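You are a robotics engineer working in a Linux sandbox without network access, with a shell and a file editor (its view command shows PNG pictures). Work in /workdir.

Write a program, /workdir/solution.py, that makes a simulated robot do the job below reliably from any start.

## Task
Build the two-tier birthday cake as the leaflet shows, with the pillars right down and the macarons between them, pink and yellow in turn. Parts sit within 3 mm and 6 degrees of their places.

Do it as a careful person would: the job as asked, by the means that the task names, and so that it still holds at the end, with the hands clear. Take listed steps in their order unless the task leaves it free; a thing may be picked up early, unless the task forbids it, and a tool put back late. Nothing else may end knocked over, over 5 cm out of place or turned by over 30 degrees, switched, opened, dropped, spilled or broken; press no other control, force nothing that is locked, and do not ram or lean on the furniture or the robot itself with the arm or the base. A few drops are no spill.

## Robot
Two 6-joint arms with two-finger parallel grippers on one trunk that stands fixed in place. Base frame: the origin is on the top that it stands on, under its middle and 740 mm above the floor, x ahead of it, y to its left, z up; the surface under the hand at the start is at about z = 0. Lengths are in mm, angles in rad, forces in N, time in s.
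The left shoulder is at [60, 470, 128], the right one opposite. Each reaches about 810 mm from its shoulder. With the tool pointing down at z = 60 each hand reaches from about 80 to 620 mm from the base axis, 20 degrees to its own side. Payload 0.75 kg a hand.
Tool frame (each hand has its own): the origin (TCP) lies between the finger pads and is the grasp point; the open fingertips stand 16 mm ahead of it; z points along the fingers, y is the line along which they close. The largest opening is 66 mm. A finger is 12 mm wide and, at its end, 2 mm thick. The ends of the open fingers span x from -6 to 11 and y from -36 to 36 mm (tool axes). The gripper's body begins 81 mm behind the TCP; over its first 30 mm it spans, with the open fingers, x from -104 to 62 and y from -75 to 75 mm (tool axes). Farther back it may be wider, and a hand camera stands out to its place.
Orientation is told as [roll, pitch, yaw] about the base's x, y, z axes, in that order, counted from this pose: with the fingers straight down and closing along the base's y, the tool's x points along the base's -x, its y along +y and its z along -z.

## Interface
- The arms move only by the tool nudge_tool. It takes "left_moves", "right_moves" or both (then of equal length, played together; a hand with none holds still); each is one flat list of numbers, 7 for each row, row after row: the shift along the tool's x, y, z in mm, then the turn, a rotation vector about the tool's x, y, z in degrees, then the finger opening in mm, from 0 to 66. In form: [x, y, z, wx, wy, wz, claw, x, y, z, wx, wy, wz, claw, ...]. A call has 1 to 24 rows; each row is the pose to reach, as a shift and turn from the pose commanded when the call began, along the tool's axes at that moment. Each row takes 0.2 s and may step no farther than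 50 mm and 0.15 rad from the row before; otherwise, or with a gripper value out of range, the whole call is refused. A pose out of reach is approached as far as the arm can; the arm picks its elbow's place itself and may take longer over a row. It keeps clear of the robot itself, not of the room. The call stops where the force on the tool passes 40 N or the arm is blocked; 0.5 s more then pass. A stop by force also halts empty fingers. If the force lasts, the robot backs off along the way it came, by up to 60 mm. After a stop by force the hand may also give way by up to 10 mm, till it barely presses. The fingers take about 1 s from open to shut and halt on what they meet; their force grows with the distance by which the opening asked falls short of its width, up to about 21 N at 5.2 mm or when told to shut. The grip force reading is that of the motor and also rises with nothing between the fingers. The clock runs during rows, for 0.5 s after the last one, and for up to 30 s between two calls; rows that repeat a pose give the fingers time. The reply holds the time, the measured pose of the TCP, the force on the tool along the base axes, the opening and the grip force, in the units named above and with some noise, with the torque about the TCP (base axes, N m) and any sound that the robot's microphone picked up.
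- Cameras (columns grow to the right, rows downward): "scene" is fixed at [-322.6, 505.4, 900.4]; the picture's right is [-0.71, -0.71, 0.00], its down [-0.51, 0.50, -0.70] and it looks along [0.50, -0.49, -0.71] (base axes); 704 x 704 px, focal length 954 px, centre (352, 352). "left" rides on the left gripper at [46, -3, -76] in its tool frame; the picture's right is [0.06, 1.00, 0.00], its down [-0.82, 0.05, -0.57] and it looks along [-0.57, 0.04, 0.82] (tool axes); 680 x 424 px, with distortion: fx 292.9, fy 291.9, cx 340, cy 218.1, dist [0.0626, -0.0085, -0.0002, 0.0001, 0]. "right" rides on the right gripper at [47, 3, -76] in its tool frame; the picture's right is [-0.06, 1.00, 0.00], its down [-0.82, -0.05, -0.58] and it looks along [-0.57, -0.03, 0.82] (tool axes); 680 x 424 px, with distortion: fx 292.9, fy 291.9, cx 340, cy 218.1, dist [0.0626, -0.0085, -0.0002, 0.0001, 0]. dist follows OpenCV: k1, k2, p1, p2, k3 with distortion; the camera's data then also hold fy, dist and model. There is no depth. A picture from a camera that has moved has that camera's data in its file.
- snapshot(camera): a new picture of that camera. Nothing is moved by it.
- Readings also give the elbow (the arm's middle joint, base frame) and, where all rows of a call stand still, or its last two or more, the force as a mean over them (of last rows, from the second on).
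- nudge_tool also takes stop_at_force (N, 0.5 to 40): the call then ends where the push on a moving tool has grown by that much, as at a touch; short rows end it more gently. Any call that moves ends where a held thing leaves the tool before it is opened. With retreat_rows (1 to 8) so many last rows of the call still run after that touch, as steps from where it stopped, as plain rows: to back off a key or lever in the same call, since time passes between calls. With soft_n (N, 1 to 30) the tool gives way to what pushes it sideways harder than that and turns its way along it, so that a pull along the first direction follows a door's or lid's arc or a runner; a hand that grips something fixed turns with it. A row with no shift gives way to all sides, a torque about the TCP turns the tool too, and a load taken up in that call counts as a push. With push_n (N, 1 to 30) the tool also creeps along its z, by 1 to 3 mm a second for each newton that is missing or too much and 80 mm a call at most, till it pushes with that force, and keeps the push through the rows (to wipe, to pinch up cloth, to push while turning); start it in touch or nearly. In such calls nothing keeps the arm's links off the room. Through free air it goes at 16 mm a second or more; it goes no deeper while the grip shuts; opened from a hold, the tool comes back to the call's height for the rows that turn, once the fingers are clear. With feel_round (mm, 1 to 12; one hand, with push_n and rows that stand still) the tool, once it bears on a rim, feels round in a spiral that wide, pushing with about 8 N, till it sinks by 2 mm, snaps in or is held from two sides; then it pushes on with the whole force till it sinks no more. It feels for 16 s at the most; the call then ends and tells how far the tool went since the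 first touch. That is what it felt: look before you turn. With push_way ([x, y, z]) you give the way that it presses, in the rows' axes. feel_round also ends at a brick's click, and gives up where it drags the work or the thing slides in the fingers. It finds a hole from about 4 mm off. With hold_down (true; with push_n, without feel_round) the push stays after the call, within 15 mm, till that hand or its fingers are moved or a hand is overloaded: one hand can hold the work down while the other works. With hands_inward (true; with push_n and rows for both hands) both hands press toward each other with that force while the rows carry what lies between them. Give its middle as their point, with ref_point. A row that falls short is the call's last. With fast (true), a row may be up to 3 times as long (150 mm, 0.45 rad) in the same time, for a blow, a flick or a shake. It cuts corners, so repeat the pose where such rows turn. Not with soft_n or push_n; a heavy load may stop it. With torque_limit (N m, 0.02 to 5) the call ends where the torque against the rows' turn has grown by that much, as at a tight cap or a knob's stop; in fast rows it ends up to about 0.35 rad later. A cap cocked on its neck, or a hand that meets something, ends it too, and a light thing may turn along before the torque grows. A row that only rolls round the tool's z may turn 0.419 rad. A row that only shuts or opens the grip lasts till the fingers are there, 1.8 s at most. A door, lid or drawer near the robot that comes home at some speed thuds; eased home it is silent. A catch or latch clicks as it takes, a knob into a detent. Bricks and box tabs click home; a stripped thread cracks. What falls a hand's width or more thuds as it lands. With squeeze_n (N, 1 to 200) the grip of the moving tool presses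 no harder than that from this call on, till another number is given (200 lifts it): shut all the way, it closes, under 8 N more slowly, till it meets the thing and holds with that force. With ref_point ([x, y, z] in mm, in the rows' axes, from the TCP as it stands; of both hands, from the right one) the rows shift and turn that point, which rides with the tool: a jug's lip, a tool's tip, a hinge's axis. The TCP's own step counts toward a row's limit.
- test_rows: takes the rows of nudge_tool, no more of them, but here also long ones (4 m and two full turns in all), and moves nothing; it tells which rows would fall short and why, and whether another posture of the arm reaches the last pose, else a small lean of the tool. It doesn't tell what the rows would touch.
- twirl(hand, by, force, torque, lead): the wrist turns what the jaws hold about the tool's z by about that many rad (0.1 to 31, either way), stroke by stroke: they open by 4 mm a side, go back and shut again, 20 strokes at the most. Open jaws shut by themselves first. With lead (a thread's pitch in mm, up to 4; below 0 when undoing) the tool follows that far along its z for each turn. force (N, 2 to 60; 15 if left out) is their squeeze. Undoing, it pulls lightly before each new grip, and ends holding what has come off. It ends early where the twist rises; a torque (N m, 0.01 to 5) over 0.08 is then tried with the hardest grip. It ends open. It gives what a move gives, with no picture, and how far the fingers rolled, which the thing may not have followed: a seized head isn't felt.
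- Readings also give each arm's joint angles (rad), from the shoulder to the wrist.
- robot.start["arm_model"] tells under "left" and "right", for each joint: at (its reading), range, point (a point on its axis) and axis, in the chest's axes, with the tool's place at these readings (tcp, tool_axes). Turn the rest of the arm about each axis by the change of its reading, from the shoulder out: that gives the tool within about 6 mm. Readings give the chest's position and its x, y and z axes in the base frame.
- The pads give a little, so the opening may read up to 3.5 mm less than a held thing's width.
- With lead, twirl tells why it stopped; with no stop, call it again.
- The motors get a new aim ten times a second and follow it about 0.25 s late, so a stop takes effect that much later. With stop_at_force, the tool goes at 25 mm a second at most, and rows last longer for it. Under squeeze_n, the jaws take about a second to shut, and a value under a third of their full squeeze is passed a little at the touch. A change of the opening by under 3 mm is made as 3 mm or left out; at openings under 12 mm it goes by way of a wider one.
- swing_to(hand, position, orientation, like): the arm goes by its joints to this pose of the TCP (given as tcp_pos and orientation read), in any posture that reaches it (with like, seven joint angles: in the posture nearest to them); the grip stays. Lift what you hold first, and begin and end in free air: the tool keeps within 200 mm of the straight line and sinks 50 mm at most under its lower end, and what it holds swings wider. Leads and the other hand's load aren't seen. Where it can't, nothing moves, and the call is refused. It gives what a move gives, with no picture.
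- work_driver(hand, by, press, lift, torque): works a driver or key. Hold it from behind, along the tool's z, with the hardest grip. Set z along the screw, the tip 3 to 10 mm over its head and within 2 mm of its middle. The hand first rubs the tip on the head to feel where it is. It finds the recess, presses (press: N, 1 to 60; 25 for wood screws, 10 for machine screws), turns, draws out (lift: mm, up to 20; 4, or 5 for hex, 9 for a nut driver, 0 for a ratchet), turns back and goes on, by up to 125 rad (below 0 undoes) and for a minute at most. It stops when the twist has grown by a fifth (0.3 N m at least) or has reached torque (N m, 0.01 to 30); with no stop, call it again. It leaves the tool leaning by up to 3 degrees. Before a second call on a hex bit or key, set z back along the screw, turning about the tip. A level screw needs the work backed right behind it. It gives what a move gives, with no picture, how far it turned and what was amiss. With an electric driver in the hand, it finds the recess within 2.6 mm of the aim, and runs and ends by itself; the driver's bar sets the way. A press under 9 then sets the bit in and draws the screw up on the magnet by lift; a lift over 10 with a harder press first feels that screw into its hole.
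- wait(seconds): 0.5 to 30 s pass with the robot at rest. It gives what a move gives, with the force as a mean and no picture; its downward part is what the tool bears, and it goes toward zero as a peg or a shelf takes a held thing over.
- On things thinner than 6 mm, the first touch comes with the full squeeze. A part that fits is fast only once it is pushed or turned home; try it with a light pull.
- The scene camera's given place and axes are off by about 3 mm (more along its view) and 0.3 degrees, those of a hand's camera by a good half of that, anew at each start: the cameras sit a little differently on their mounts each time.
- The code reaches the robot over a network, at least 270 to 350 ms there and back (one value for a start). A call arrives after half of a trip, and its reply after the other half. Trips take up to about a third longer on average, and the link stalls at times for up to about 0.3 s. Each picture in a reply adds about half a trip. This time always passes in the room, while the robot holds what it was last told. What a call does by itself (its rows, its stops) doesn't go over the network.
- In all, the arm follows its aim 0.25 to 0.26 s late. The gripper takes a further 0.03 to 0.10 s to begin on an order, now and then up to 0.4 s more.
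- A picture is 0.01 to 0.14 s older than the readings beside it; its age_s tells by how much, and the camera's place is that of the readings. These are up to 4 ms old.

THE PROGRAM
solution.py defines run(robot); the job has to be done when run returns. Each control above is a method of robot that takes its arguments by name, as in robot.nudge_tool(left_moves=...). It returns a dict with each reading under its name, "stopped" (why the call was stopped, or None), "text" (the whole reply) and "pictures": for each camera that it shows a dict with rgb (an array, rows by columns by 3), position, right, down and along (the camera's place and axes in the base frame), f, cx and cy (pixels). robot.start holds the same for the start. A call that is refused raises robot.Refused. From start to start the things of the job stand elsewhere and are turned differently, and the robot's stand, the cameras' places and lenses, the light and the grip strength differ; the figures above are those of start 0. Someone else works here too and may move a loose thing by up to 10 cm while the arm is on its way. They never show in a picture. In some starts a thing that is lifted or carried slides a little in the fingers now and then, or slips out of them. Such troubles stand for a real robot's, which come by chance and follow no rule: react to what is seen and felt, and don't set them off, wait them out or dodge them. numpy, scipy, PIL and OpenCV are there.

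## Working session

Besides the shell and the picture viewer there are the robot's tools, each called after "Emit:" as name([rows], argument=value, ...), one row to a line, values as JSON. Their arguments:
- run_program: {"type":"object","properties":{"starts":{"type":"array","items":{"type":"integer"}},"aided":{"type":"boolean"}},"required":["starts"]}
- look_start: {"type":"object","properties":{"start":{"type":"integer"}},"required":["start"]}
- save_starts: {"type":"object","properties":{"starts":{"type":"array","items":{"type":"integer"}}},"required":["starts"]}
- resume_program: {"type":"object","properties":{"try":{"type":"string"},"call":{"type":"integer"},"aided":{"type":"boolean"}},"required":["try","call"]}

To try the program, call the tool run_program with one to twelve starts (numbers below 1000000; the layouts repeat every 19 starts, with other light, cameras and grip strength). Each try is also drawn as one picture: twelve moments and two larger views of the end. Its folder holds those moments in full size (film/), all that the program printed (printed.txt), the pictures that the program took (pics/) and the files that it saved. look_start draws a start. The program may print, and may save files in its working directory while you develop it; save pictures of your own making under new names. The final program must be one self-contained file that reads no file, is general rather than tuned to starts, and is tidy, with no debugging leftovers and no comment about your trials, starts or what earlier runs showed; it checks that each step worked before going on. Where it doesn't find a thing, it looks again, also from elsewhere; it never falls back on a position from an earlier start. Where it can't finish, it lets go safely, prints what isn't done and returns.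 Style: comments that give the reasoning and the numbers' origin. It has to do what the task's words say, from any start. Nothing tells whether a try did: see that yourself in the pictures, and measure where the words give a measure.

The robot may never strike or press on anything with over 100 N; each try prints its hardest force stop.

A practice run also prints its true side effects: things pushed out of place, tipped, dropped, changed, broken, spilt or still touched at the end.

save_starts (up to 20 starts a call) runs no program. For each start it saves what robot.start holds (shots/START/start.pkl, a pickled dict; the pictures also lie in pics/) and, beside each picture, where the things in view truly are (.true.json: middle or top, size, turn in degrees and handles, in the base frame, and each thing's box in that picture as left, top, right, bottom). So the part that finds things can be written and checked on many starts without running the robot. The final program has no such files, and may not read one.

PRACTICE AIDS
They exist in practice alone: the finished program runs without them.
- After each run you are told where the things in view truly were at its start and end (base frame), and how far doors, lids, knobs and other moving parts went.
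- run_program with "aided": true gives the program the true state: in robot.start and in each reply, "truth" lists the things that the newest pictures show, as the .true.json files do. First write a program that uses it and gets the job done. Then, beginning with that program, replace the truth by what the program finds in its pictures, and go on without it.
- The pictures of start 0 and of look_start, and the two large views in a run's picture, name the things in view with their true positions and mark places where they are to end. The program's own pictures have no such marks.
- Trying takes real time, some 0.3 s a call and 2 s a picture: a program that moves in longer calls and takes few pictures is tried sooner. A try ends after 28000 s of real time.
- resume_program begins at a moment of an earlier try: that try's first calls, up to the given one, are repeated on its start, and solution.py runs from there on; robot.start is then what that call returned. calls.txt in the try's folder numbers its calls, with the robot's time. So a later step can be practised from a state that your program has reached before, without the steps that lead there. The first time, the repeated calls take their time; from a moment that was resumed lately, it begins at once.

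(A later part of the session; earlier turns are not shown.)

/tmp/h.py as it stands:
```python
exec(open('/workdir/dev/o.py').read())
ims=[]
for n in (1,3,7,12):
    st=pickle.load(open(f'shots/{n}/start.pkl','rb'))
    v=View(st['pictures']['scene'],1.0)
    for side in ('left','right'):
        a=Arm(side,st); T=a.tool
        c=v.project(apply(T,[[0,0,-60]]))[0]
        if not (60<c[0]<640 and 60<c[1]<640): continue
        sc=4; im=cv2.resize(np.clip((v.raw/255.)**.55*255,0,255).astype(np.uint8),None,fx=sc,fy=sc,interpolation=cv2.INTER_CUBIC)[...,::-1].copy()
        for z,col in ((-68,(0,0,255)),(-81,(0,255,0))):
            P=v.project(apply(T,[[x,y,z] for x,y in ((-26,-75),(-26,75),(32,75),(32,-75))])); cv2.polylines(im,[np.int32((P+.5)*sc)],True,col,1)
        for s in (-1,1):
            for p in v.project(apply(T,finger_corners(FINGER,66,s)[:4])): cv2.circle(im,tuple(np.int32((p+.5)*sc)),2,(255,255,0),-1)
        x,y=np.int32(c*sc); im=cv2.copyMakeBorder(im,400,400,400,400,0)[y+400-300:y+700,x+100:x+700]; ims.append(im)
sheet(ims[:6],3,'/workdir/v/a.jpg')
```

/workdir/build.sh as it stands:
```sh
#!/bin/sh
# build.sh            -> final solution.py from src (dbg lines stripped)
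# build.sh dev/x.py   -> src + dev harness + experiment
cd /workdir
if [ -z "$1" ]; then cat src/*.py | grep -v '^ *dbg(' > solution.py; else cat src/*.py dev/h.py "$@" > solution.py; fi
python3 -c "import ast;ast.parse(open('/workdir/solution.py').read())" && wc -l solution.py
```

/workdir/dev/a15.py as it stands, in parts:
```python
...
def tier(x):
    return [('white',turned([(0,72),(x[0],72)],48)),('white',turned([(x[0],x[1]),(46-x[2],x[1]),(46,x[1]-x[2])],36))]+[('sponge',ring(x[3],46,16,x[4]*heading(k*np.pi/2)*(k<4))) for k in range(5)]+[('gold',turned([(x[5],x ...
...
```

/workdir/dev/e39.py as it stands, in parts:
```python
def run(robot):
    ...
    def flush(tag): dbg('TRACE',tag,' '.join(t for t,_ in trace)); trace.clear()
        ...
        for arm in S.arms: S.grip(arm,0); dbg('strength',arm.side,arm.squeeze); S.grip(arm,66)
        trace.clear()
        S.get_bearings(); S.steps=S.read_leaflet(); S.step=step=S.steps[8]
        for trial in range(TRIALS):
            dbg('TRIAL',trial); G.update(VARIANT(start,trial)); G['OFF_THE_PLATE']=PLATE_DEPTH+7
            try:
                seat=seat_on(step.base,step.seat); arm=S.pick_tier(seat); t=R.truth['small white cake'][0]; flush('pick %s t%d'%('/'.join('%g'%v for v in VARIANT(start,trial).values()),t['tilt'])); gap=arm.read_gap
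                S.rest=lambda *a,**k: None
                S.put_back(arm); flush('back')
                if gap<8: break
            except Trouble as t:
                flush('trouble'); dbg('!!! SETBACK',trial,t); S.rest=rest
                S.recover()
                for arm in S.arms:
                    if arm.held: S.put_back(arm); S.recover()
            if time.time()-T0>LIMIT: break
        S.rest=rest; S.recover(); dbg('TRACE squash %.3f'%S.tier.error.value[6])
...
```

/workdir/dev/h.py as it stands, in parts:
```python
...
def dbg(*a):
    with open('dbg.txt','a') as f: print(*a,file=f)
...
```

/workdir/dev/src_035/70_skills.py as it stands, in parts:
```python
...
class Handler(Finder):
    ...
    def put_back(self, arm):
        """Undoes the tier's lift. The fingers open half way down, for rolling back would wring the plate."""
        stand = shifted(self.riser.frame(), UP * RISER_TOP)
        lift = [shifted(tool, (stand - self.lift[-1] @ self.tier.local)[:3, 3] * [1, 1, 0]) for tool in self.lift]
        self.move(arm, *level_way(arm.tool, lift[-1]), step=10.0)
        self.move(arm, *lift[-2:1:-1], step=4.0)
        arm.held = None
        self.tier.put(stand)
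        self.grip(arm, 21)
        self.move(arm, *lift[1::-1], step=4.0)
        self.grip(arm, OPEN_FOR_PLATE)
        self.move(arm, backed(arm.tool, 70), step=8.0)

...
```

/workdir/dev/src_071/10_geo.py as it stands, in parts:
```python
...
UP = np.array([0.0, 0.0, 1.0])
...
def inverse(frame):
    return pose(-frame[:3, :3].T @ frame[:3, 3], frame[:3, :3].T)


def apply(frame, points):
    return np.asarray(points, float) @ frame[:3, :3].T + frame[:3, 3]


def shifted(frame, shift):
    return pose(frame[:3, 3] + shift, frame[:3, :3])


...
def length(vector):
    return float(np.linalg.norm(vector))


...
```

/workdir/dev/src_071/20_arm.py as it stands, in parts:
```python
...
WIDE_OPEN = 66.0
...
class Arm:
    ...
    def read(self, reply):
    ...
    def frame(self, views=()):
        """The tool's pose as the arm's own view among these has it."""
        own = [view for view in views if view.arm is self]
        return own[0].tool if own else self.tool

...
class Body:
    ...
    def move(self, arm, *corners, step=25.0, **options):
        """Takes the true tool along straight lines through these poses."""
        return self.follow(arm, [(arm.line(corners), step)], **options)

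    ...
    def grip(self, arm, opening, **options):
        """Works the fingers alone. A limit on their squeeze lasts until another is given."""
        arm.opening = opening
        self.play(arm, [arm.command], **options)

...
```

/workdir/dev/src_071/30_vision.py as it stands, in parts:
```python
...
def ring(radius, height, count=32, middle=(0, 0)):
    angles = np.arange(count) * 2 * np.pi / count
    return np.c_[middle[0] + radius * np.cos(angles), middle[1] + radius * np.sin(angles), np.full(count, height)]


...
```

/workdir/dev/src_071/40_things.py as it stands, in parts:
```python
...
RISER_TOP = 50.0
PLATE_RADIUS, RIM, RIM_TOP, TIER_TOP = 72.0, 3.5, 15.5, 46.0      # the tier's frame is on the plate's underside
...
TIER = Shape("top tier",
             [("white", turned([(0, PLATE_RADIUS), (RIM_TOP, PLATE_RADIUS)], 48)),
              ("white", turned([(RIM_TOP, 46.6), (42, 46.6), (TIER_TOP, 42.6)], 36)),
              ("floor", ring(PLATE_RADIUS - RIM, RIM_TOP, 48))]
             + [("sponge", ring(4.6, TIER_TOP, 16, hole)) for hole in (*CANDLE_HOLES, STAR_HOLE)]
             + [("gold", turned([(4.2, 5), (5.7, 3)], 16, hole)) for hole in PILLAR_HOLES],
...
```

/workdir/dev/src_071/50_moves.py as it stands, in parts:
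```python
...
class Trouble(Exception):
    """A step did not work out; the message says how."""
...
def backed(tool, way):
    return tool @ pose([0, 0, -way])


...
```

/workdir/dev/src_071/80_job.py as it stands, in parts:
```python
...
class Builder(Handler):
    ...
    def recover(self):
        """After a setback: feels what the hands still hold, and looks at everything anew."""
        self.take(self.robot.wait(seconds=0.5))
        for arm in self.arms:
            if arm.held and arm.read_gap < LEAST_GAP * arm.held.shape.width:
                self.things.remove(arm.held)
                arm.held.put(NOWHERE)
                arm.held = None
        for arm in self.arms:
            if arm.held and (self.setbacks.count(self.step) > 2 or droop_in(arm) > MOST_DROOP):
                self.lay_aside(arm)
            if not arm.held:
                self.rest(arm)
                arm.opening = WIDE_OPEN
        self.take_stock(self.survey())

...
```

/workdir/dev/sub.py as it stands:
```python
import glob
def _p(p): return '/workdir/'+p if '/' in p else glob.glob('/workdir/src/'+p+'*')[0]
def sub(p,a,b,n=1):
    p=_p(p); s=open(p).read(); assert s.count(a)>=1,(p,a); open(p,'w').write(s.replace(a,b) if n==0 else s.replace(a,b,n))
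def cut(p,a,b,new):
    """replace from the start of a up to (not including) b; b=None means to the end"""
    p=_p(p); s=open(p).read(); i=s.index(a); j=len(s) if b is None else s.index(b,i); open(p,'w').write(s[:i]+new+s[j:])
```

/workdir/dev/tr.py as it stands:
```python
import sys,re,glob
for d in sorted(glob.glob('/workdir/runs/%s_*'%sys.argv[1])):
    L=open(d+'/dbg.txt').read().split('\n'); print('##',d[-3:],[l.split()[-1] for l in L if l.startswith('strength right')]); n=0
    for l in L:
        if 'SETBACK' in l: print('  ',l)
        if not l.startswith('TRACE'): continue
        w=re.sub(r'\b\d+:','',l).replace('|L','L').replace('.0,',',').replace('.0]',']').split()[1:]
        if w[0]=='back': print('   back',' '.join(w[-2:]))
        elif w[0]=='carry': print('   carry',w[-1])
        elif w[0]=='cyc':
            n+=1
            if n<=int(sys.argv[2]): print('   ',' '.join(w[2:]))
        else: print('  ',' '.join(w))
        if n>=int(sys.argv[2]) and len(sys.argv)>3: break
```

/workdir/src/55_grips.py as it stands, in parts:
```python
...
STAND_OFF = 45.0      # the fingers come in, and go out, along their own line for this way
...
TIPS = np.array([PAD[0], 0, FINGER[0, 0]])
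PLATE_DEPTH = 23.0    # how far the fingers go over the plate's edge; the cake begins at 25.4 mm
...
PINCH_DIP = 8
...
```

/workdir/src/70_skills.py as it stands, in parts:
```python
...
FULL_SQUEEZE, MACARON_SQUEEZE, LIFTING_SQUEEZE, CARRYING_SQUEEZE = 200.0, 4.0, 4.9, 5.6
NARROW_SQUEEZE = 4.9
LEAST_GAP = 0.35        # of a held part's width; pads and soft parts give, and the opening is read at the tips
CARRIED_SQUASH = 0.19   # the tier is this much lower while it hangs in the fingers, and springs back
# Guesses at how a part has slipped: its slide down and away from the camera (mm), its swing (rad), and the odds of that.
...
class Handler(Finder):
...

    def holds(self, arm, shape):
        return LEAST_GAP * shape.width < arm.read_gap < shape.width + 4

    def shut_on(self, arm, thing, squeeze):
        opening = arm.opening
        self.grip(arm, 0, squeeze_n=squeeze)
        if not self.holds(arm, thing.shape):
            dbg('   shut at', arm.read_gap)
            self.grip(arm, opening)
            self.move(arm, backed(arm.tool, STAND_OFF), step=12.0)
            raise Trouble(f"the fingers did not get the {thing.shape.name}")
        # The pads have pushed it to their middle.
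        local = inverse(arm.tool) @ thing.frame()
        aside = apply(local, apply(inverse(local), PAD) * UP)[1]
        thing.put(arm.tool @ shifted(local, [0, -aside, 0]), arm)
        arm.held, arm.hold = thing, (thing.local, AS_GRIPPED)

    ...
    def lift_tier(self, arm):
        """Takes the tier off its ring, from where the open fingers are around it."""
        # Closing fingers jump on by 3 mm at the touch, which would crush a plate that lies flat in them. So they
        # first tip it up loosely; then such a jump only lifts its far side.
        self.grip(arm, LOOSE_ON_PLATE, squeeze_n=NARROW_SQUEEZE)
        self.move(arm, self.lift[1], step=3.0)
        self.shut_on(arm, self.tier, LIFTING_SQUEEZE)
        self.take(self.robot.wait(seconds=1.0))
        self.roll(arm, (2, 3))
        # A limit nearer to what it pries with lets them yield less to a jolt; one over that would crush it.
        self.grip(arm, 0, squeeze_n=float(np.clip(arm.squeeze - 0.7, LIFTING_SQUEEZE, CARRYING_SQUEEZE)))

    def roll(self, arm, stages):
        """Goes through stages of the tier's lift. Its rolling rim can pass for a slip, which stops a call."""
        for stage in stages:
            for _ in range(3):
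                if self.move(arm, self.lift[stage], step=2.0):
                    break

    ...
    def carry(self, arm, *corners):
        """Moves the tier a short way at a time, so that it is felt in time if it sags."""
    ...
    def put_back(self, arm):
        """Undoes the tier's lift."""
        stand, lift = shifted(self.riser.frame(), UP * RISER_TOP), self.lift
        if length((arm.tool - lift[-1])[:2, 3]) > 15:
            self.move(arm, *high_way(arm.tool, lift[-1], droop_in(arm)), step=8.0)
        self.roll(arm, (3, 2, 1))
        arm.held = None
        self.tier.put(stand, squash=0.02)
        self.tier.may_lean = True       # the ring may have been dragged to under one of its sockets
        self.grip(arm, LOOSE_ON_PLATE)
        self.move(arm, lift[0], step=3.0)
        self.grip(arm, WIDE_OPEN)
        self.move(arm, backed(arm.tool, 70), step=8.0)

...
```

View /tmp/a.jpg

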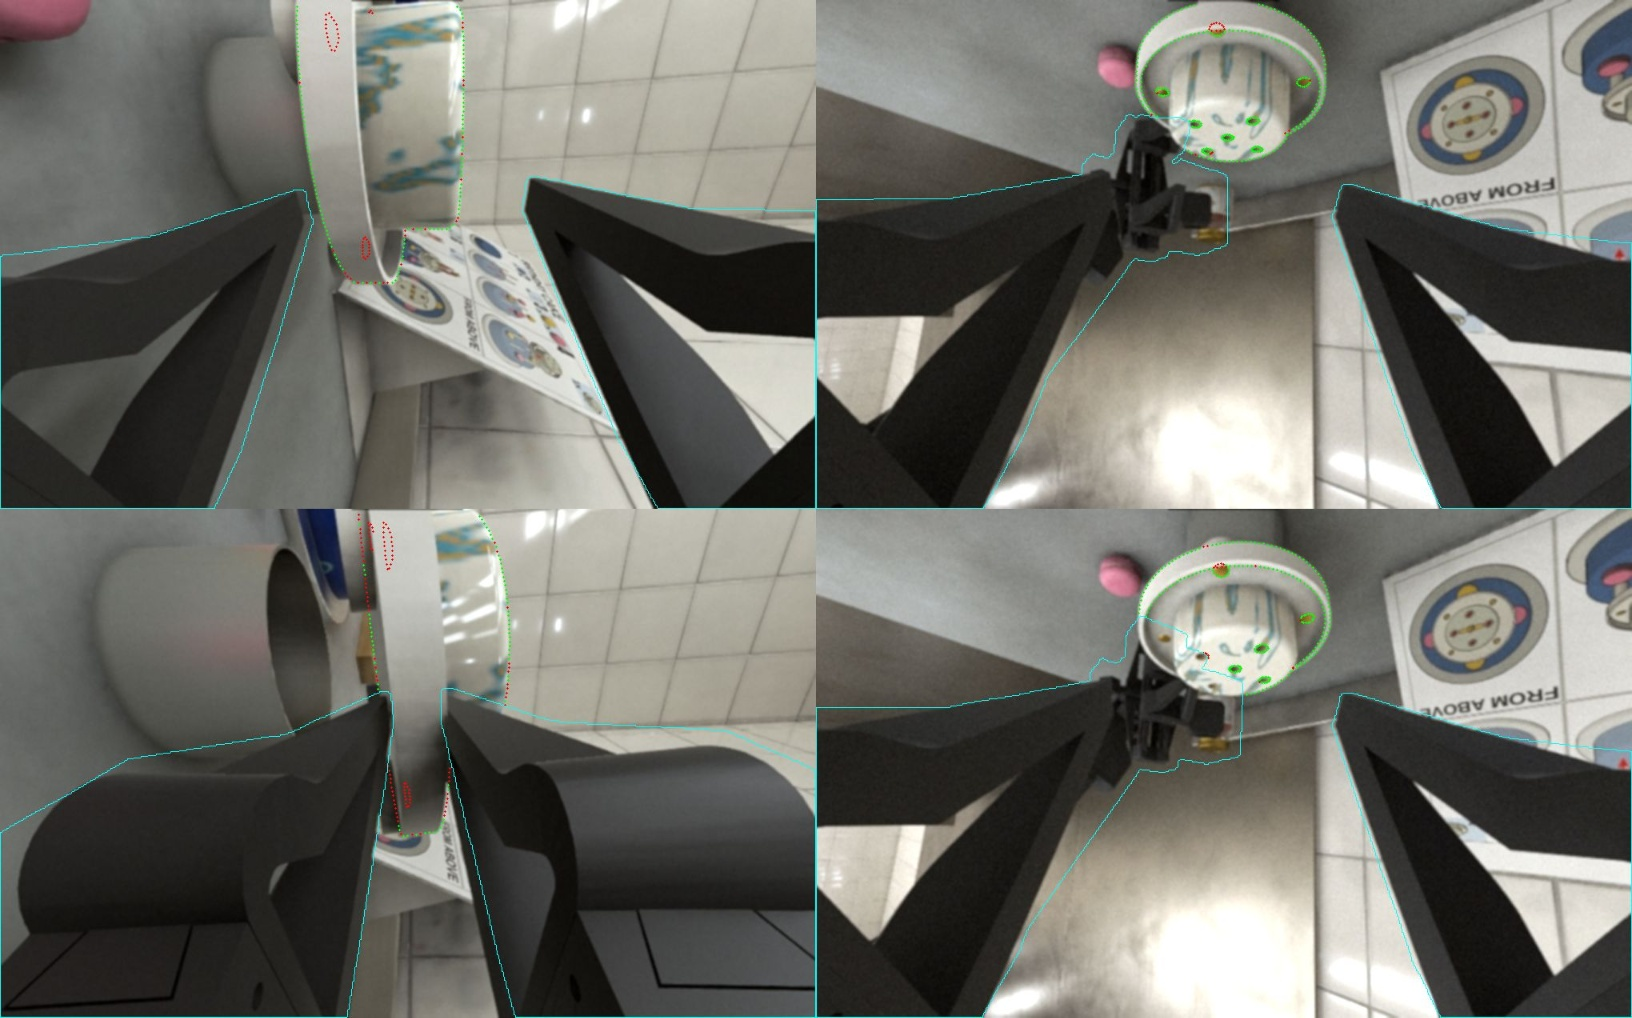

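```bash
cd /workdir
cat > /tmp/ed.py <<'EOF'
exec(open('/workdir/dev/sub.py').read())
cut('70_','    def holds(self, arm, shape):','        # The pads have pushed it','''    def holds(self, arm, shape):
        if shape is TIER:
            return arm.squeeze > LEAST_PRYING
        return LEAST_GAP * shape.width < arm.read_gap < shape.width + 4

    def shut_on(self, arm, thing, squeeze, to=0.0):
        opening = arm.opening
        self.grip(arm, to, squeeze_n=squeeze)
        if not self.holds(arm, thing.shape):
            dbg('   shut at', arm.read_gap)
            self.grip(arm, WIDE_OPEN if thing.shape is TIER else opening)
            self.move(arm, backed(arm.tool, STAND_OFF), step=12.0)
            raise Trouble(f"the fingers did not get the {thing.shape.name}")
''')
cut('70_','        self.shut_on(arm, self.tier, LIFTING_SQUEEZE)','    def roll(self','''        self.shut_on(arm, self.tier, FULL_SQUEEZE, SHUT_ON_PLATE)
        self.roll(arm, (2, 3))

''')
sub('70_','NARROW_SQUEEZE = 4.9\n','NARROW_SQUEEZE = 4.9\nSHUT_ON_PLATE, LEAST_PRYING = 10.5, 1.5\n')
sub('80_','if arm.held and arm.read_gap < LEAST_GAP * arm.held.shape.width:','if arm.held and not self.holds(arm, arm.held.shape):')
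sub('70_','''        stand, lift = shifted(self.riser.frame(), UP * RISER_TOP), self.lift
''','''        stand = shifted(self.riser.frame(), UP * RISER_TOP)
        # It may have slid in the fingers, and has to come down with all its sockets outside the ring.
        tips = apply(inverse(self.tier.local), TIPS)[:2]
        slid = length(tips) - (PLATE_RADIUS - PLATE_DEPTH)
        lift = self.lift = [backed(tool, slid) for tool in self.lift]
        dbg('   slid %.1f' % slid)
''')
EOF
python3 /tmp/ed.py
cat > dev/arg.txt <<'EOF'
G['TRIALS']=5; G['LIMIT']=700
G['VARIANT']=lambda start,trial: dict(PLATE_DEPTH=24.5, SHUT_ON_PLATE=(11.,10.)[trial%2], NARROW_SQUEEZE=4.9, PINCH_DIP=8)
EOF
python3 - <<'EOF'
s=open('/workdir/dev/e39.py').read()
s=s.replace("S.put_back(arm); flush('back')","S.carry(arm,shifted(arm.tool,UP*60),arm.tool); flush('carry'); S.put_back(arm); flush('back')")
open('/workdir/dev/e39.py','w').write(s)
EOF
./build.sh dev/e39.py
```

```text
2342 solution.py
```

Emit:
run_program(starts=[96,100,88,91,95,85,113,118], aided=true)

```text
start 96: the program ran to its end; ended at 487 s after 216 calls; force stops 0; side effects: none; picture: runs/075_start96/film.png
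truly, at the start (base frame, mm): large blue cake middle [299.0, 59.0, 35.0], turned -92.0 degrees; white cake pillar middle [221.0, 380.0, 59.0], turned -100.0 degrees; white cake pillar middle [213.0, 336.0, 59.0], turned -100.0 degrees; white cake pillar middle [205.0, 291.0, 59.0], turned -100.0 degrees; white cake pillar middle [197.0, 247.0, 59.0], turned -100.0 degrees; pink macaron middle [351.0, -106.0, 11.0], turned -82.0 degrees; yellow macaron middle [178.0, -178.0, 11.0], turned -75.0 degrees; pink macaron middle [144.0, -273.0, 11.0], turned -129.0 degrees; yellow macaron middle [207.0, -266.0, 11.0], turned -84.0 degrees; small white cake middle [356.0, -193.0, 69.0], turned -102.0 degrees; red candle middle [337.0, 411.0, 45.0], turned -69.0 degrees; red candle middle [352.0, 373.0, 45.0], turned -69.0 degrees; red candle middle [380.0, 298.0, 45.0], turned -69.0 degrees; red candle middle [394.0, 261.0, 45.0], turned -69.0 degrees; gold star topper middle [440.0, 256.0, 6.0], turned -166.0 degrees; candle block middle [366.0, 336.0, 13.0], turned -69.0 degrees
truly, at the end (base frame, mm): large blue cake middle [299.0, 59.0, 35.0], turned -92.0 degrees; white cake pillar middle [221.0, 380.0, 59.0], turned -100.0 degrees; white cake pillar middle [213.0, 336.0, 59.0], turned -100.0 degrees; white cake pillar middle [205.0, 291.0, 59.0], turned -100.0 degrees; white cake pillar middle [197.0, 247.0, 59.0], turned -100.0 degrees; pink macaron middle [351.0, -106.0, 11.0], turned -82.0 degrees; yellow macaron middle [178.0, -178.0, 11.0], turned -75.0 degrees; pink macaron middle [144.0, -273.0, 11.0], turned -129.0 degrees; yellow macaron middle [207.0, -266.0, 11.0], turned -84.0 degrees; small white cake middle [356.0, -176.0, 73.0], turned -103.0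 degrees; red candle middle [337.0, 411.0, 45.0], turned -69.0 degrees; red candle middle [352.0, 373.0, 45.0], turned -69.0 degrees; red candle middle [380.0, 298.0, 45.0], turned -69.0 degrees; red candle middle [394.0, 261.0, 45.0], turned -69.0 degrees; gold star topper middle [440.0, 256.0, 6.0], turned -166.0 degrees; pillar block middle [209.0, 314.0, 18.0], turned -100.0 degrees

start 100: the program ran to its end; ended at 573 s after 256 calls; force stops 0; side effects: tc upper broken; picture: runs/075_start100/film.png
truly, at the start (base frame, mm): large blue cake middle [223.0, 12.0, 35.0], turned -90.0 degrees; white cake pillar middle [133.0, 321.0, 59.0], turned -60.0 degrees; white cake pillar middle [156.0, 282.0, 59.0], turned -60.0 degrees; white cake pillar middle [179.0, 243.0, 59.0], turned -60.0 degrees; white cake pillar middle [202.0, 204.0, 59.0], turned -60.0 degrees; pink macaron middle [119.0, -168.0, 11.0], turned -81.0 degrees; yellow macaron middle [236.0, -153.0, 11.0], turned 92.0 degrees; pink macaron middle [61.0, -297.0, 11.0], turned -10.0 degrees; yellow macaron middle [289.0, -360.0, 11.0], turned -66.0 degrees; small white cake middle [277.0, -246.0, 69.0], turned -93.0 degrees; red candle middle [283.0, 365.0, 45.0], turned -85.0 degrees; red candle middle [286.0, 326.0, 45.0], turned -85.0 degrees; red candle middle [293.0, 246.0, 45.0], turned -85.0 degrees; red candle middle [297.0, 206.0, 45.0], turned -85.0 degrees; gold star topper middle [393.0, 118.0, 6.0], turned -39.0 degrees; cake leaflet middle [544.0, -50.0, 133.0], turned -89.0 degrees
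truly, at the end (base frame, mm): large blue cake middle [223.0, 12.0, 35.0], turned -90.0 degrees; white cake pillar middle [133.0, 321.0, 59.0], turned -60.0 degrees; white cake pillar middle [156.0, 282.0, 59.0], turned -60.0 degrees; white cake pillar middle [179.0, 243.0, 59.0], turned -60.0 degrees; white cake pillar middle [202.0, 204.0, 59.0], turned -60.0 degrees; pink macaron middle [119.0, -168.0, 11.0], turned -81.0 degrees; yellow macaron middle [236.0, -153.0, 11.0], turned 92.0 degrees; pink macaron middle [61.0, -297.0, 11.0], turned -10.0 degrees; yellow macaron middle [289.0, -360.0, 11.0], turned -66.0 degrees; small white cake middle [273.0, -211.0, 70.0], turned -89.0 degrees; red candle middle [283.0, 365.0, 45.0], turned -85.0 degrees; red candle middle [286.0, 326.0, 45.0], turned -85.0 degrees; red candle middle [293.0, 246.0, 45.0], turned -85.0 degrees; red candle middle [297.0, 206.0, 45.0], turned -85.0 degrees; gold star topper middle [393.0, 118.0, 6.0], turned -39.0 degrees; candle block middle [290.0, 286.0, 13.0], turned -85.0 degrees

start 88: the program ran to its end; ended at 529 s after 228 calls; force stops 0; side effects: tc upper broken; picture: runs/075_start88/film.png
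truly, at the start (base frame, mm): large blue cake middle [316.0, -49.0, 35.0], turned -91.0 degrees; white cake pillar middle [148.0, 204.0, 59.0], turned -108.0 degrees; white cake pillar middle [135.0, 161.0, 59.0], turned -108.0 degrees; white cake pillar middle [121.0, 118.0, 59.0], turned -108.0 degrees; white cake pillar middle [107.0, 75.0, 59.0], turned -108.0 degrees; pink macaron middle [190.0, -224.0, 11.0], turned -85.0 degrees; yellow macaron middle [226.0, -297.0, 11.0], turned -102.0 degrees; pink macaron middle [296.0, -384.0, 11.0], turned -87.0 degrees; yellow macaron middle [120.0, -315.0, 11.0], turned -73.0 degrees; small white cake middle [390.0, -312.0, 69.0], turned -89.0 degrees; red candle middle [265.0, 276.0, 45.0], turned -90.0 degrees; red candle middle [265.0, 236.0, 45.0], turned -90.0 degrees; red candle middle [264.0, 156.0, 45.0], turned -90.0 degrees; red candle middle [264.0, 116.0, 45.0], turned -90.0 degrees; gold star topper middle [388.0, 296.0, 6.0], turned 58.0 degrees; candle block middle [265.0, 196.0, 13.0], turned -90.0 degrees
truly, at the end (base frame, mm): large blue cake middle [238.0, -65.0, 35.0], turned -92.0 degrees; white cake pillar middle [148.0, 204.0, 59.0], turned -108.0 degrees; white cake pillar middle [135.0, 161.0, 59.0], turned -108.0 degrees; white cake pillar middle [121.0, 118.0, 59.0], turned -108.0 degrees; white cake pillar middle [107.0, 75.0, 59.0], turned -108.0 degrees; pink macaron middle [190.0, -224.0, 11.0], turned -85.0 degrees; yellow macaron middle [226.0, -297.0, 11.0], turned -102.0 degrees; pink macaron middle [296.0, -384.0, 11.0], turned -87.0 degrees; yellow macaron middle [120.0, -315.0, 11.0], turned -73.0 degrees; small white cake middle [436.0, -256.0, 52.0], turned -46.0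 degrees; red candle middle [265.0, 276.0, 45.0], turned -90.0 degrees; red candle middle [265.0, 236.0, 45.0], turned -90.0 degrees; red candle middle [264.0, 156.0, 45.0], turned -90.0 degrees; red candle middle [264.0, 116.0, 45.0], turned -90.0 degrees; gold star topper middle [388.0, 296.0, 6.0], turned 58.0 degrees; steel riser ring middle [387.0, -308.0, 25.0], turned -92.0 degrees

start 91: the program ran to its end; ended at 547 s after 242 calls; force stops 0; side effects: tc upper broken; picture: runs/075_start91/film.png
truly, at the start (base frame, mm): large blue cake middle [254.0, -12.0, 35.0], turned -85.0 degrees; white cake pillar middle [174.0, 299.0, 59.0], turned -111.0 degrees; white cake pillar middle [158.0, 257.0, 59.0], turned -111.0 degrees; white cake pillar middle [142.0, 215.0, 59.0], turned -111.0 degrees; white cake pillar middle [126.0, 173.0, 59.0], turned -111.0 degrees; pink macaron middle [279.0, -179.0, 11.0], turned -73.0 degrees; yellow macaron middle [228.0, -241.0, 11.0], turned -82.0 degrees; pink macaron middle [345.0, -386.0, 11.0], turned -121.0 degrees; yellow macaron middle [168.0, -234.0, 11.0], turned -90.0 degrees; small white cake middle [384.0, -281.0, 69.0], turned -78.0 degrees; red candle middle [363.0, 306.0, 45.0], turned -64.0 degrees; red candle middle [380.0, 270.0, 45.0], turned -64.0 degrees; red candle middle [415.0, 198.0, 45.0], turned -64.0 degrees; red candle middle [433.0, 162.0, 45.0], turned -64.0 degrees; gold star topper middle [241.0, 415.0, 6.0], turned -135.0 degrees; steel riser ring middle [384.0, -281.0, 25.0], turned -78.0 degrees
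truly, at the end (base frame, mm): large blue cake middle [254.0, -12.0, 35.0], turned -85.0 degrees; white cake pillar middle [174.0, 299.0, 59.0], turned -111.0 degrees; white cake pillar middle [158.0, 257.0, 59.0], turned -111.0 degrees; white cake pillar middle [142.0, 215.0, 59.0], turned -111.0 degrees; white cake pillar middle [126.0, 173.0, 59.0], turned -111.0 degrees; pink macaron middle [279.0, -179.0, 11.0], turned -73.0 degrees; yellow macaron middle [228.0, -241.0, 11.0], turned -82.0 degrees; pink macaron middle [345.0, -386.0, 11.0], turned -121.0 degrees; yellow macaron middle [168.0, -234.0, 11.0], turned -90.0 degrees; small white cake middle [370.0, -258.0, 68.0], turned -83.0 degrees; red candle middle [363.0, 306.0, 45.0], turned -64.0 degrees; red candle middle [380.0, 270.0, 45.0], turned -64.0 degrees; red candle middle [415.0, 198.0, 45.0], turned -64.0 degrees; red candle middle [433.0, 162.0, 45.0], turned -64.0 degrees; gold star topper middle [241.0, 415.0, 6.0], turned -135.0 degrees; steel riser ring middle [384.0, -281.0, 25.0], turned -78.0 degrees

start 95: the program ran to its end; ended at 478 s after 210 calls; force stops 0; side effects: none; picture: runs/075_start95/film.png
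truly, at the start (base frame, mm): large blue cake middle [265.0, -46.0, 35.0], turned -90.0 degrees; white cake pillar middle [96.0, 230.0, 59.0], turned -125.0 degrees; white cake pillar middle [70.0, 193.0, 59.0], turned -125.0 degrees; white cake pillar middle [44.0, 156.0, 59.0], turned -125.0 degrees; pink macaron middle [67.0, -107.0, 11.0], turned -16.0 degrees; yellow macaron middle [204.0, -205.0, 11.0], turned -86.0 degrees; pink macaron middle [261.0, -478.0, 11.0], turned -76.0 degrees; yellow macaron middle [214.0, -386.0, 11.0], turned 76.0 degrees; small white cake middle [299.0, -274.0, 69.0], turned -106.0 degrees; red candle middle [327.0, 275.0, 45.0], turned -64.0 degrees; red candle middle [345.0, 239.0, 45.0], turned -64.0 degrees; red candle middle [380.0, 167.0, 45.0], turned -64.0 degrees; red candle middle [398.0, 131.0, 45.0], turned -64.0 degrees; gold star topper middle [211.0, 407.0, 6.0], turned 178.0 degrees; steel riser ring middle [299.0, -274.0, 25.0], turned -106.0 degrees; cake leaflet middle [552.0, -142.0, 133.0], turned -93.0 degrees
truly, at the end (base frame, mm): large blue cake middle [265.0, -46.0, 35.0], turned -90.0 degrees; white cake pillar middle [96.0, 230.0, 59.0], turned -125.0 degrees; white cake pillar middle [70.0, 193.0, 59.0], turned -125.0 degrees; white cake pillar middle [44.0, 156.0, 59.0], turned -125.0 degrees; white cake pillar middle [18.0, 119.0, 59.0], turned -125.0 degrees; pink macaron middle [67.0, -107.0, 11.0], turned -16.0 degrees; yellow macaron middle [204.0, -205.0, 11.0], turned -86.0 degrees; pink macaron middle [261.0, -478.0, 11.0], turned -76.0 degrees; yellow macaron middle [214.0, -386.0, 11.0], turned 76.0 degrees; small white cake middle [304.0, -267.0, 72.0], turned -107.0 degrees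; red candle middle [327.0, 275.0, 45.0], turned -64.0 degrees; red candle middle [345.0, 239.0, 45.0], turned -64.0 degrees; red candle middle [380.0, 167.0, 45.0], turned -64.0 degrees; red candle middle [398.0, 131.0, 45.0], turned -64.0 degrees; gold star topper middle [211.0, 407.0, 6.0], turned 178.0 degrees; steel riser ring middle [298.0, -273.0, 25.0], turned -106.0 degrees

start 85: the program ran to its end; ended at 639 s after 285 calls; force stops 0; side effects: tc upper broken; picture: runs/075_start85/film.png
truly, at the start (base frame, mm): large blue cake middle [350.0, 57.0, 35.0], turned -88.0 degrees; white cake pillar middle [203.0, 370.0, 59.0], turned -80.0 degrees; white cake pillar middle [211.0, 326.0, 59.0], turned -80.0 degrees; white cake pillar middle [219.0, 282.0, 59.0], turned -80.0 degrees; white cake pillar middle [227.0, 238.0, 59.0], turned -80.0 degrees; pink macaron middle [169.0, -30.0, 11.0], turned 86.0 degrees; yellow macaron middle [221.0, -125.0, 11.0], turned -88.0 degrees; pink macaron middle [208.0, -304.0, 11.0], turned -112.0 degrees; yellow macaron middle [346.0, -294.0, 11.0], turned -81.0 degrees; small white cake middle [387.0, -197.0, 69.0], turned -127.0 degrees; red candle middle [358.0, 431.0, 45.0], turned -92.0 degrees; red candle middle [357.0, 391.0, 45.0], turned -92.0 degrees; red candle middle [355.0, 311.0, 45.0], turned -92.0 degrees; red candle middle [353.0, 271.0, 45.0], turned -92.0 degrees; gold star topper middle [475.0, 270.0, 6.0], turned 174.0 degrees; candle block middle [356.0, 351.0, 13.0], turned -92.0 degrees
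truly, at the end (base frame, mm): large blue cake middle [350.0, 57.0, 35.0], turned -88.0 degrees; white cake pillar middle [203.0, 370.0, 59.0], turned -80.0 degrees; white cake pillar middle [211.0, 326.0, 59.0], turned -80.0 degrees; white cake pillar middle [219.0, 282.0, 59.0], turned -80.0 degrees; white cake pillar middle [227.0, 238.0, 59.0], turned -80.0 degrees; pink macaron middle [169.0, -30.0, 11.0], turned 86.0 degrees; yellow macaron middle [221.0, -125.0, 11.0], turned -88.0 degrees; pink macaron middle [208.0, -304.0, 11.0], turned -112.0 degrees; yellow macaron middle [346.0, -294.0, 11.0], turned -81.0 degrees; small white cake middle [382.0, -208.0, 70.0], turned -129.0 degrees; red candle middle [358.0, 431.0, 45.0], turned -92.0 degrees; red candle middle [357.0, 391.0, 45.0], turned -92.0 degrees; red candle middle [355.0, 311.0, 45.0], turned -92.0 degrees; red candle middle [353.0, 271.0, 45.0], turned -92.0 degrees; gold star topper middle [475.0, 270.0, 6.0], turned 174.0 degrees; pillar block middle [215.0, 304.0, 18.0], turned -80.0 degrees

start 113: the program ran to its end; ended at 490 s after 211 calls; force stops 0; side effects: none; picture: runs/075_start113/film.png
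truly, at the start (base frame, mm): large blue cake middle [189.0, -10.0, 35.0], turned -85.0 degrees; white cake pillar middle [229.0, 348.0, 59.0], turned -95.0 degrees; white cake pillar middle [225.0, 304.0, 59.0], turned -95.0 degrees; white cake pillar middle [221.0, 259.0, 59.0], turned -95.0 degrees; white cake pillar middle [217.0, 214.0, 59.0], turned -95.0 degrees; pink macaron middle [140.0, -175.0, 11.0], turned -99.0 degrees; yellow macaron middle [59.0, -191.0, 11.0], turned -79.0 degrees; pink macaron middle [238.0, -381.0, 11.0], turned -60.0 degrees; yellow macaron middle [134.0, -245.0, 11.0], turned -97.0 degrees; small white cake middle [257.0, -250.0, 69.0], turned -93.0 degrees; red candle middle [310.0, 356.0, 45.0], turned -90.0 degrees; red candle middle [310.0, 316.0, 45.0], turned -90.0 degrees; red candle middle [310.0, 236.0, 45.0], turned -90.0 degrees; red candle middle [310.0, 196.0, 45.0], turned -90.0 degrees; gold star topper middle [94.0, 310.0, 6.0], turned -118.0 degrees; cake leaflet middle [494.0, 95.0, 133.0], turned -93.0 degrees
truly, at the end (base frame, mm): large blue cake middle [189.0, -10.0, 35.0], turned -85.0 degrees; white cake pillar middle [229.0, 348.0, 59.0], turned -95.0 degrees; white cake pillar middle [225.0, 304.0, 59.0], turned -95.0 degrees; white cake pillar middle [221.0, 259.0, 59.0], turned -95.0 degrees; white cake pillar middle [217.0, 214.0, 59.0], turned -95.0 degrees; pink macaron middle [140.0, -175.0, 11.0], turned -99.0 degrees; yellow macaron middle [59.0, -191.0, 11.0], turned -79.0 degrees; pink macaron middle [238.0, -381.0, 11.0], turned -60.0 degrees; yellow macaron middle [134.0, -245.0, 11.0], turned -97.0 degrees; small white cake middle [265.0, -251.0, 72.0], turned -93.0 degrees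; red candle middle [310.0, 356.0, 45.0], turned -90.0 degrees; red candle middle [310.0, 316.0, 45.0], turned -90.0 degrees; red candle middle [310.0, 236.0, 45.0], turned -90.0 degrees; red candle middle [310.0, 196.0, 45.0], turned -90.0 degrees; gold star topper middle [94.0, 310.0, 6.0], turned -118.0 degrees; pillar block middle [223.0, 281.0, 18.0], turned -95.0 degrees

start 118: the program ran to its end; ended at 532 s after 244 calls; force stops 0; side effects: tc upper broken; picture: runs/075_start118/film.png
truly, at the start (base frame, mm): large blue cake middle [368.0, 6.0, 35.0], turned -96.0 degrees; white cake pillar middle [318.0, 321.0, 59.0], turned -85.0 degrees; white cake pillar middle [321.0, 276.0, 59.0], turned -85.0 degrees; white cake pillar middle [325.0, 232.0, 59.0], turned -85.0 degrees; white cake pillar middle [329.0, 187.0, 59.0], turned -85.0 degrees; pink macaron middle [137.0, -96.0, 11.0], turned -107.0 degrees; yellow macaron middle [203.0, -185.0, 11.0], turned -83.0 degrees; pink macaron middle [381.0, -388.0, 11.0], turned 115.0 degrees; yellow macaron middle [270.0, -257.0, 11.0], turned -82.0 degrees; small white cake middle [370.0, -271.0, 69.0], turned -71.0 degrees; red candle middle [422.0, 332.0, 45.0], turned -82.0 degrees; red candle middle [428.0, 293.0, 45.0], turned -82.0 degrees; red candle middle [439.0, 214.0, 45.0], turned -82.0 degrees; red candle middle [445.0, 174.0, 45.0], turned -82.0 degrees; gold star topper middle [304.0, 435.0, 6.0], turned -116.0 degrees; pillar block middle [323.0, 254.0, 18.0], turned -85.0 degrees
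truly, at the end (base frame, mm): large blue cake middle [368.0, 6.0, 35.0], turned -96.0 degrees; white cake pillar middle [318.0, 321.0, 59.0], turned -85.0 degrees; white cake pillar middle [321.0, 276.0, 59.0], turned -85.0 degrees; white cake pillar middle [325.0, 232.0, 59.0], turned -85.0 degrees; white cake pillar middle [329.0, 187.0, 59.0], turned -85.0 degrees; pink macaron middle [137.0, -96.0, 11.0], turned -107.0 degrees; yellow macaron middle [203.0, -185.0, 11.0], turned -83.0 degrees; pink macaron middle [381.0, -388.0, 11.0], turned 115.0 degrees; yellow macaron middle [270.0, -257.0, 11.0], turned -82.0 degrees; small white cake middle [367.0, -251.0, 70.0], turned -74.0 degrees; red candle middle [422.0, 332.0, 45.0], turned -82.0 degrees; red candle middle [428.0, 293.0, 45.0], turned -82.0 degrees; red candle middle [439.0, 214.0, 45.0], turned -82.0 degrees; red candle middle [445.0, 174.0, 45.0], turned -82.0 degrees; gold star topper middle [304.0, 435.0, 6.0], turned -116.0 degrees; pillar block middle [323.0, 254.0, 18.0], turned -85.0 degrees
```

```bash
cd /workdir && python3 dev/tr.py 075 3 | cut -c1-200
```

```text
## 100 ['24.3']
   pick 24.5/11/4.9/8 t13 L4.9 34.8/0.6 17.8/0.6 L200.0 11.4/0.7! 9.0/2.2 12.6/5.1 12.2/9.2
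   carry 12.2/8.4
   back 18.4/0.1 18.4/0.6
   trouble L4.9 18.9/0.7 18.9/0.8 L200.0 10.5/0.7! 10.3/1.3
   !!! SETBACK 1 the fingers did not get the top tier
   trouble L4.9 19.6/1.0 19.6/0.5 L200.0 10.8/0.9
   !!! SETBACK 2 the fingers did not get the top tier
   pick 24.5/10/4.9/8 t17 L4.9 19.8/0.5 19.8/0.1 L200.0 10.3/2.6 10.0/1.9! 10.0/2.3 11.2/5.2 10.9/7.8
   carry 10.9/8.0
   back 18.3/0.1 18.3/0.5
   trouble L4.9 19.2/0.1 19.2/0.3 L200.0 11.2/0.3
   !!! SETBACK 4 the fingers did not get the top tier
   squash 0.318
## 113 ['15.7']
   pick 24.5/11/4.9/8 t6 L4.9 18.3/0.6 18.3/1.0 L200.0 11.9/4.2 12.8/6.7 12.8/6.2
   carry 12.8/6.3
   back 18.6/0.5 18.6/0.7
   pick 24.5/10/4.9/8 t3 L4.9 20.3/0.9 17.4/0.4 L200.0 12.2/9.4 11.3/7.7 11.3/7.4
   carry 11.3/7.3
   back 18.6/0.1 18.6/0.7
   pick 24.5/11/4.9/8 t8 L4.9 18.6/1.1 18.6/0.2 L200.0 12.8/6.0 13.0/6.0 13.0/6.0
   carry 13.0/6.4
   back 17.7/0.7 17.7/0.4
   pick 24.5/10/4.9/8 t5 L4.9 18.3/0.4 18.3/0.3 L200.0 11.6/7.1 11.9/6.6 11.9/6.9
   carry 11.9/7.0
   back 18.3/0.7 18.3/0.1
   pick 24.5/11/4.9/8 t7 L4.9 17.4/0.2 17.4/0.4 L200.0 12.2/5.2 12.5/6.2 12.5/6.7
   carry 12.5/6.6
   back 18.6/0.1 18.6/0.4
   squash 0.007
## 118 ['26.0']
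   pick 24.5/11/4.9/8 t5 L4.9 17.4/0.4 17.4/0.6 L200.0 12.2/6.2 12.2/7.1 12.2/7.0
   carry 12.2/7.2
   back 18.2/0.5 18.2/0.5
   pick 24.5/10/4.9/8 t12 L4.9 19.0/0.3 19.0/0.4 L200.0 11.0/9.1 11.2/3.3! 10.4/0.5 11.5/6.0 12.3/8.1! 11.5/9.7 11.5/9.4
   carry 11.5/10.1
   back 18.6/0.4 18.6/0.5
   trouble L4.9 18.7/0.6 18.7/0.2 L200.0 10.9/1.2
   !!! SETBACK 2 the fingers did not get the top tier
   pick 24.5/10/4.9/8 t16 L4.9 17.3/0.3 17.3/0.6 L200.0 9.9/15.5 11.5/6.0 11.0/7.7
   carry 11.0/7.1
   back 18.4/0.4 18.4/0.5
   trouble L4.9 18.9/0.6 18.9/0.4 L200.0 11.0/0.3
   !!! SETBACK 4 the fingers did not get the top tier
   squash 0.310
## t85 ['19.3']
   pick 24.5/11/4.9/8 t13 L4.9 17.9/0.4 17.9/0.1 L200.0 11.3/2.0! 11.7/3.7 12.9/13.1! 12.1/2.6! 12.1/6.0 12.5/8.1
   carry 12.5/8.9
   back 18.7/0.3 18.7/0.4
   trouble L4.9 18.3/0.8 18.3/0.5 L200.0 10.5/0.3! 10.5/1.5
   !!! SETBACK 1 the fingers did not get the top tier
   trouble L4.9 17.9/0.5 17.9/1.0 L200.0 10.9/0.8
   !!! SETBACK 2 the fingers did not get the top tier
   trouble L4.9 19.1/1.2 19.1/0.0 L200.0 10.5/0.4
   !!! SETBACK 3 the fingers did not get the top tier
   trouble L4.9 17.9/0.2 17.9/0.3 L200.0 10.9/0.4
   !!! SETBACK 4 the fingers did not get the top tier
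   squash 0.241
## t88 ['24.0']
   pick 24.5/11/4.9/8 t13 L4.9 37.6/0.1 17.9/0.6 L200.0 11.0/0.9! 11.2/1.8 12.3/4.8 12.2/9.4
   carry 12.2/9.7
   back 18.1/0.7 17.9/0.3
   trouble
   !!! SETBACK 1 the top tier is not where it was
   trouble L4.9 19.2/0.1 19.2/0.4 L200.0 11.0/0.1
   !!! SETBACK 2 the fingers did not get the top tier
   trouble
   !!! SETBACK 3 a cake is not to be seen
   trouble
   !!! SETBACK 4 a cake is not to be seen
   squash 0.000
## t91 ['26.0']
   pick 24.5/11/4.9/8 t6 L4.9 17.4/0.8 17.4/0.3 L200.0 11.3/1.7! 11.9/3.4 12.5/6.2 12.5/6.1
   carry 12.5/6.3
   back 17.7/0.9 17.7/0.1
   pick 24.5/10/4.9/8 t9 L4.9 17.1/0.3 17.1/0.2 L200.0 11.3/11.3 9.3/31.0! 10.4/2.2 11.6/6.1 11.6/6.7
   carry 11.6/6.5
   back 18.0/0.8 18.0/0.8
   trouble L4.9 18.3/0.4 18.3/0.7 L200.0 11.6/0.5
   !!! SETBACK 2 the fingers did not get the top tier
   trouble L4.9 17.1/0.6 17.1/0.6 L200.0 10.4/0.2! 6.1/29.2 9.6/0.0 9.3/0.1
   !!! SETBACK 3 the top tier is not held well
   trouble L200.0 9.3/0.0 9.3/0.0 9.3/0.0
   !!! SETBACK 4 the top tier is not where it was
   squash 0.000
## t95 ['19.7']
   pick 24.5/11/4.9/8 t7 L4.9 19.4/0.5 19.4/1.0 L200.0 12.2/8.2 12.7/6.3 12.7/6.3
   carry 12.7/7.0
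   back 18.7/0.8 18.7/0.5
   pick 24.5/10/4.9/8 t4 L4.9 18.2/0.3 18.2/0.6 L200.0 12.0/8.9 11.5/8.2 11.5/8.4
   carry 11.5/8.1
   back 18.7/0.2 18.7/0.6
   pick 24.5/11/4.9/8 t6 L4.9 18.5/0.7 18.5/0.7 L200.0 12.0/6.0 12.5/6.5 12.5/6.6
   carry 12.5/7.6
   back 18.7/0.3 18.7/0.6
   pick 24.5/10/4.9/8 t5 L4.9 18.0/0.5 18.0/0.6 L200.0 11.5/5.7 12.0/6.9 12.0/7.6
   carry 12.0/7.2
   back 18.0/0.4 18.0/0.4
   trouble
   !!! SETBACK 4 the top tier is not where it was
   squash -0.024
## t96 ['25.0']
   pick 24.5/11/4.9/8 t6 L4.9 39.2/0.0 19.3/0.4 L200.0 12.0/4.8 12.6/6.1 12.6/6.4
   carry 12.6/6.5
   back 18.5/0.7 18.5/0.1
   pick 24.5/10/4.9/8 t4 L4.9 39.8/0.9 17.1/0.2 L200.0 11.8/8.0 11.5/7.0 11.5/7.7
   carry 11.5/7.3
   back 17.9/0.2 17.9/0.0
   pick 24.5/11/4.9/8 t5 L4.9 39.2/0.5 28.0/0.3! 19.6/0.7 L200.0 12.0/7.8 11.8/7.2 11.8/7.1
   carry 12.3/9.1
   back 18.2/0.7 18.2/0.3
   trouble
   !!! SETBACK 3 the top tier is not where it was
   pick 24.5/11/4.9/8 t12 L4.9 35.6/0.3 18.5/0.4 L200.0 12.0/6.4 12.0/5.3! 12.3/5.8 12.6/6.9 12.6/7.0
   carry 13.2/9.6
   back 18.5/0.6 18.5/0.3
   squash 0.002
```

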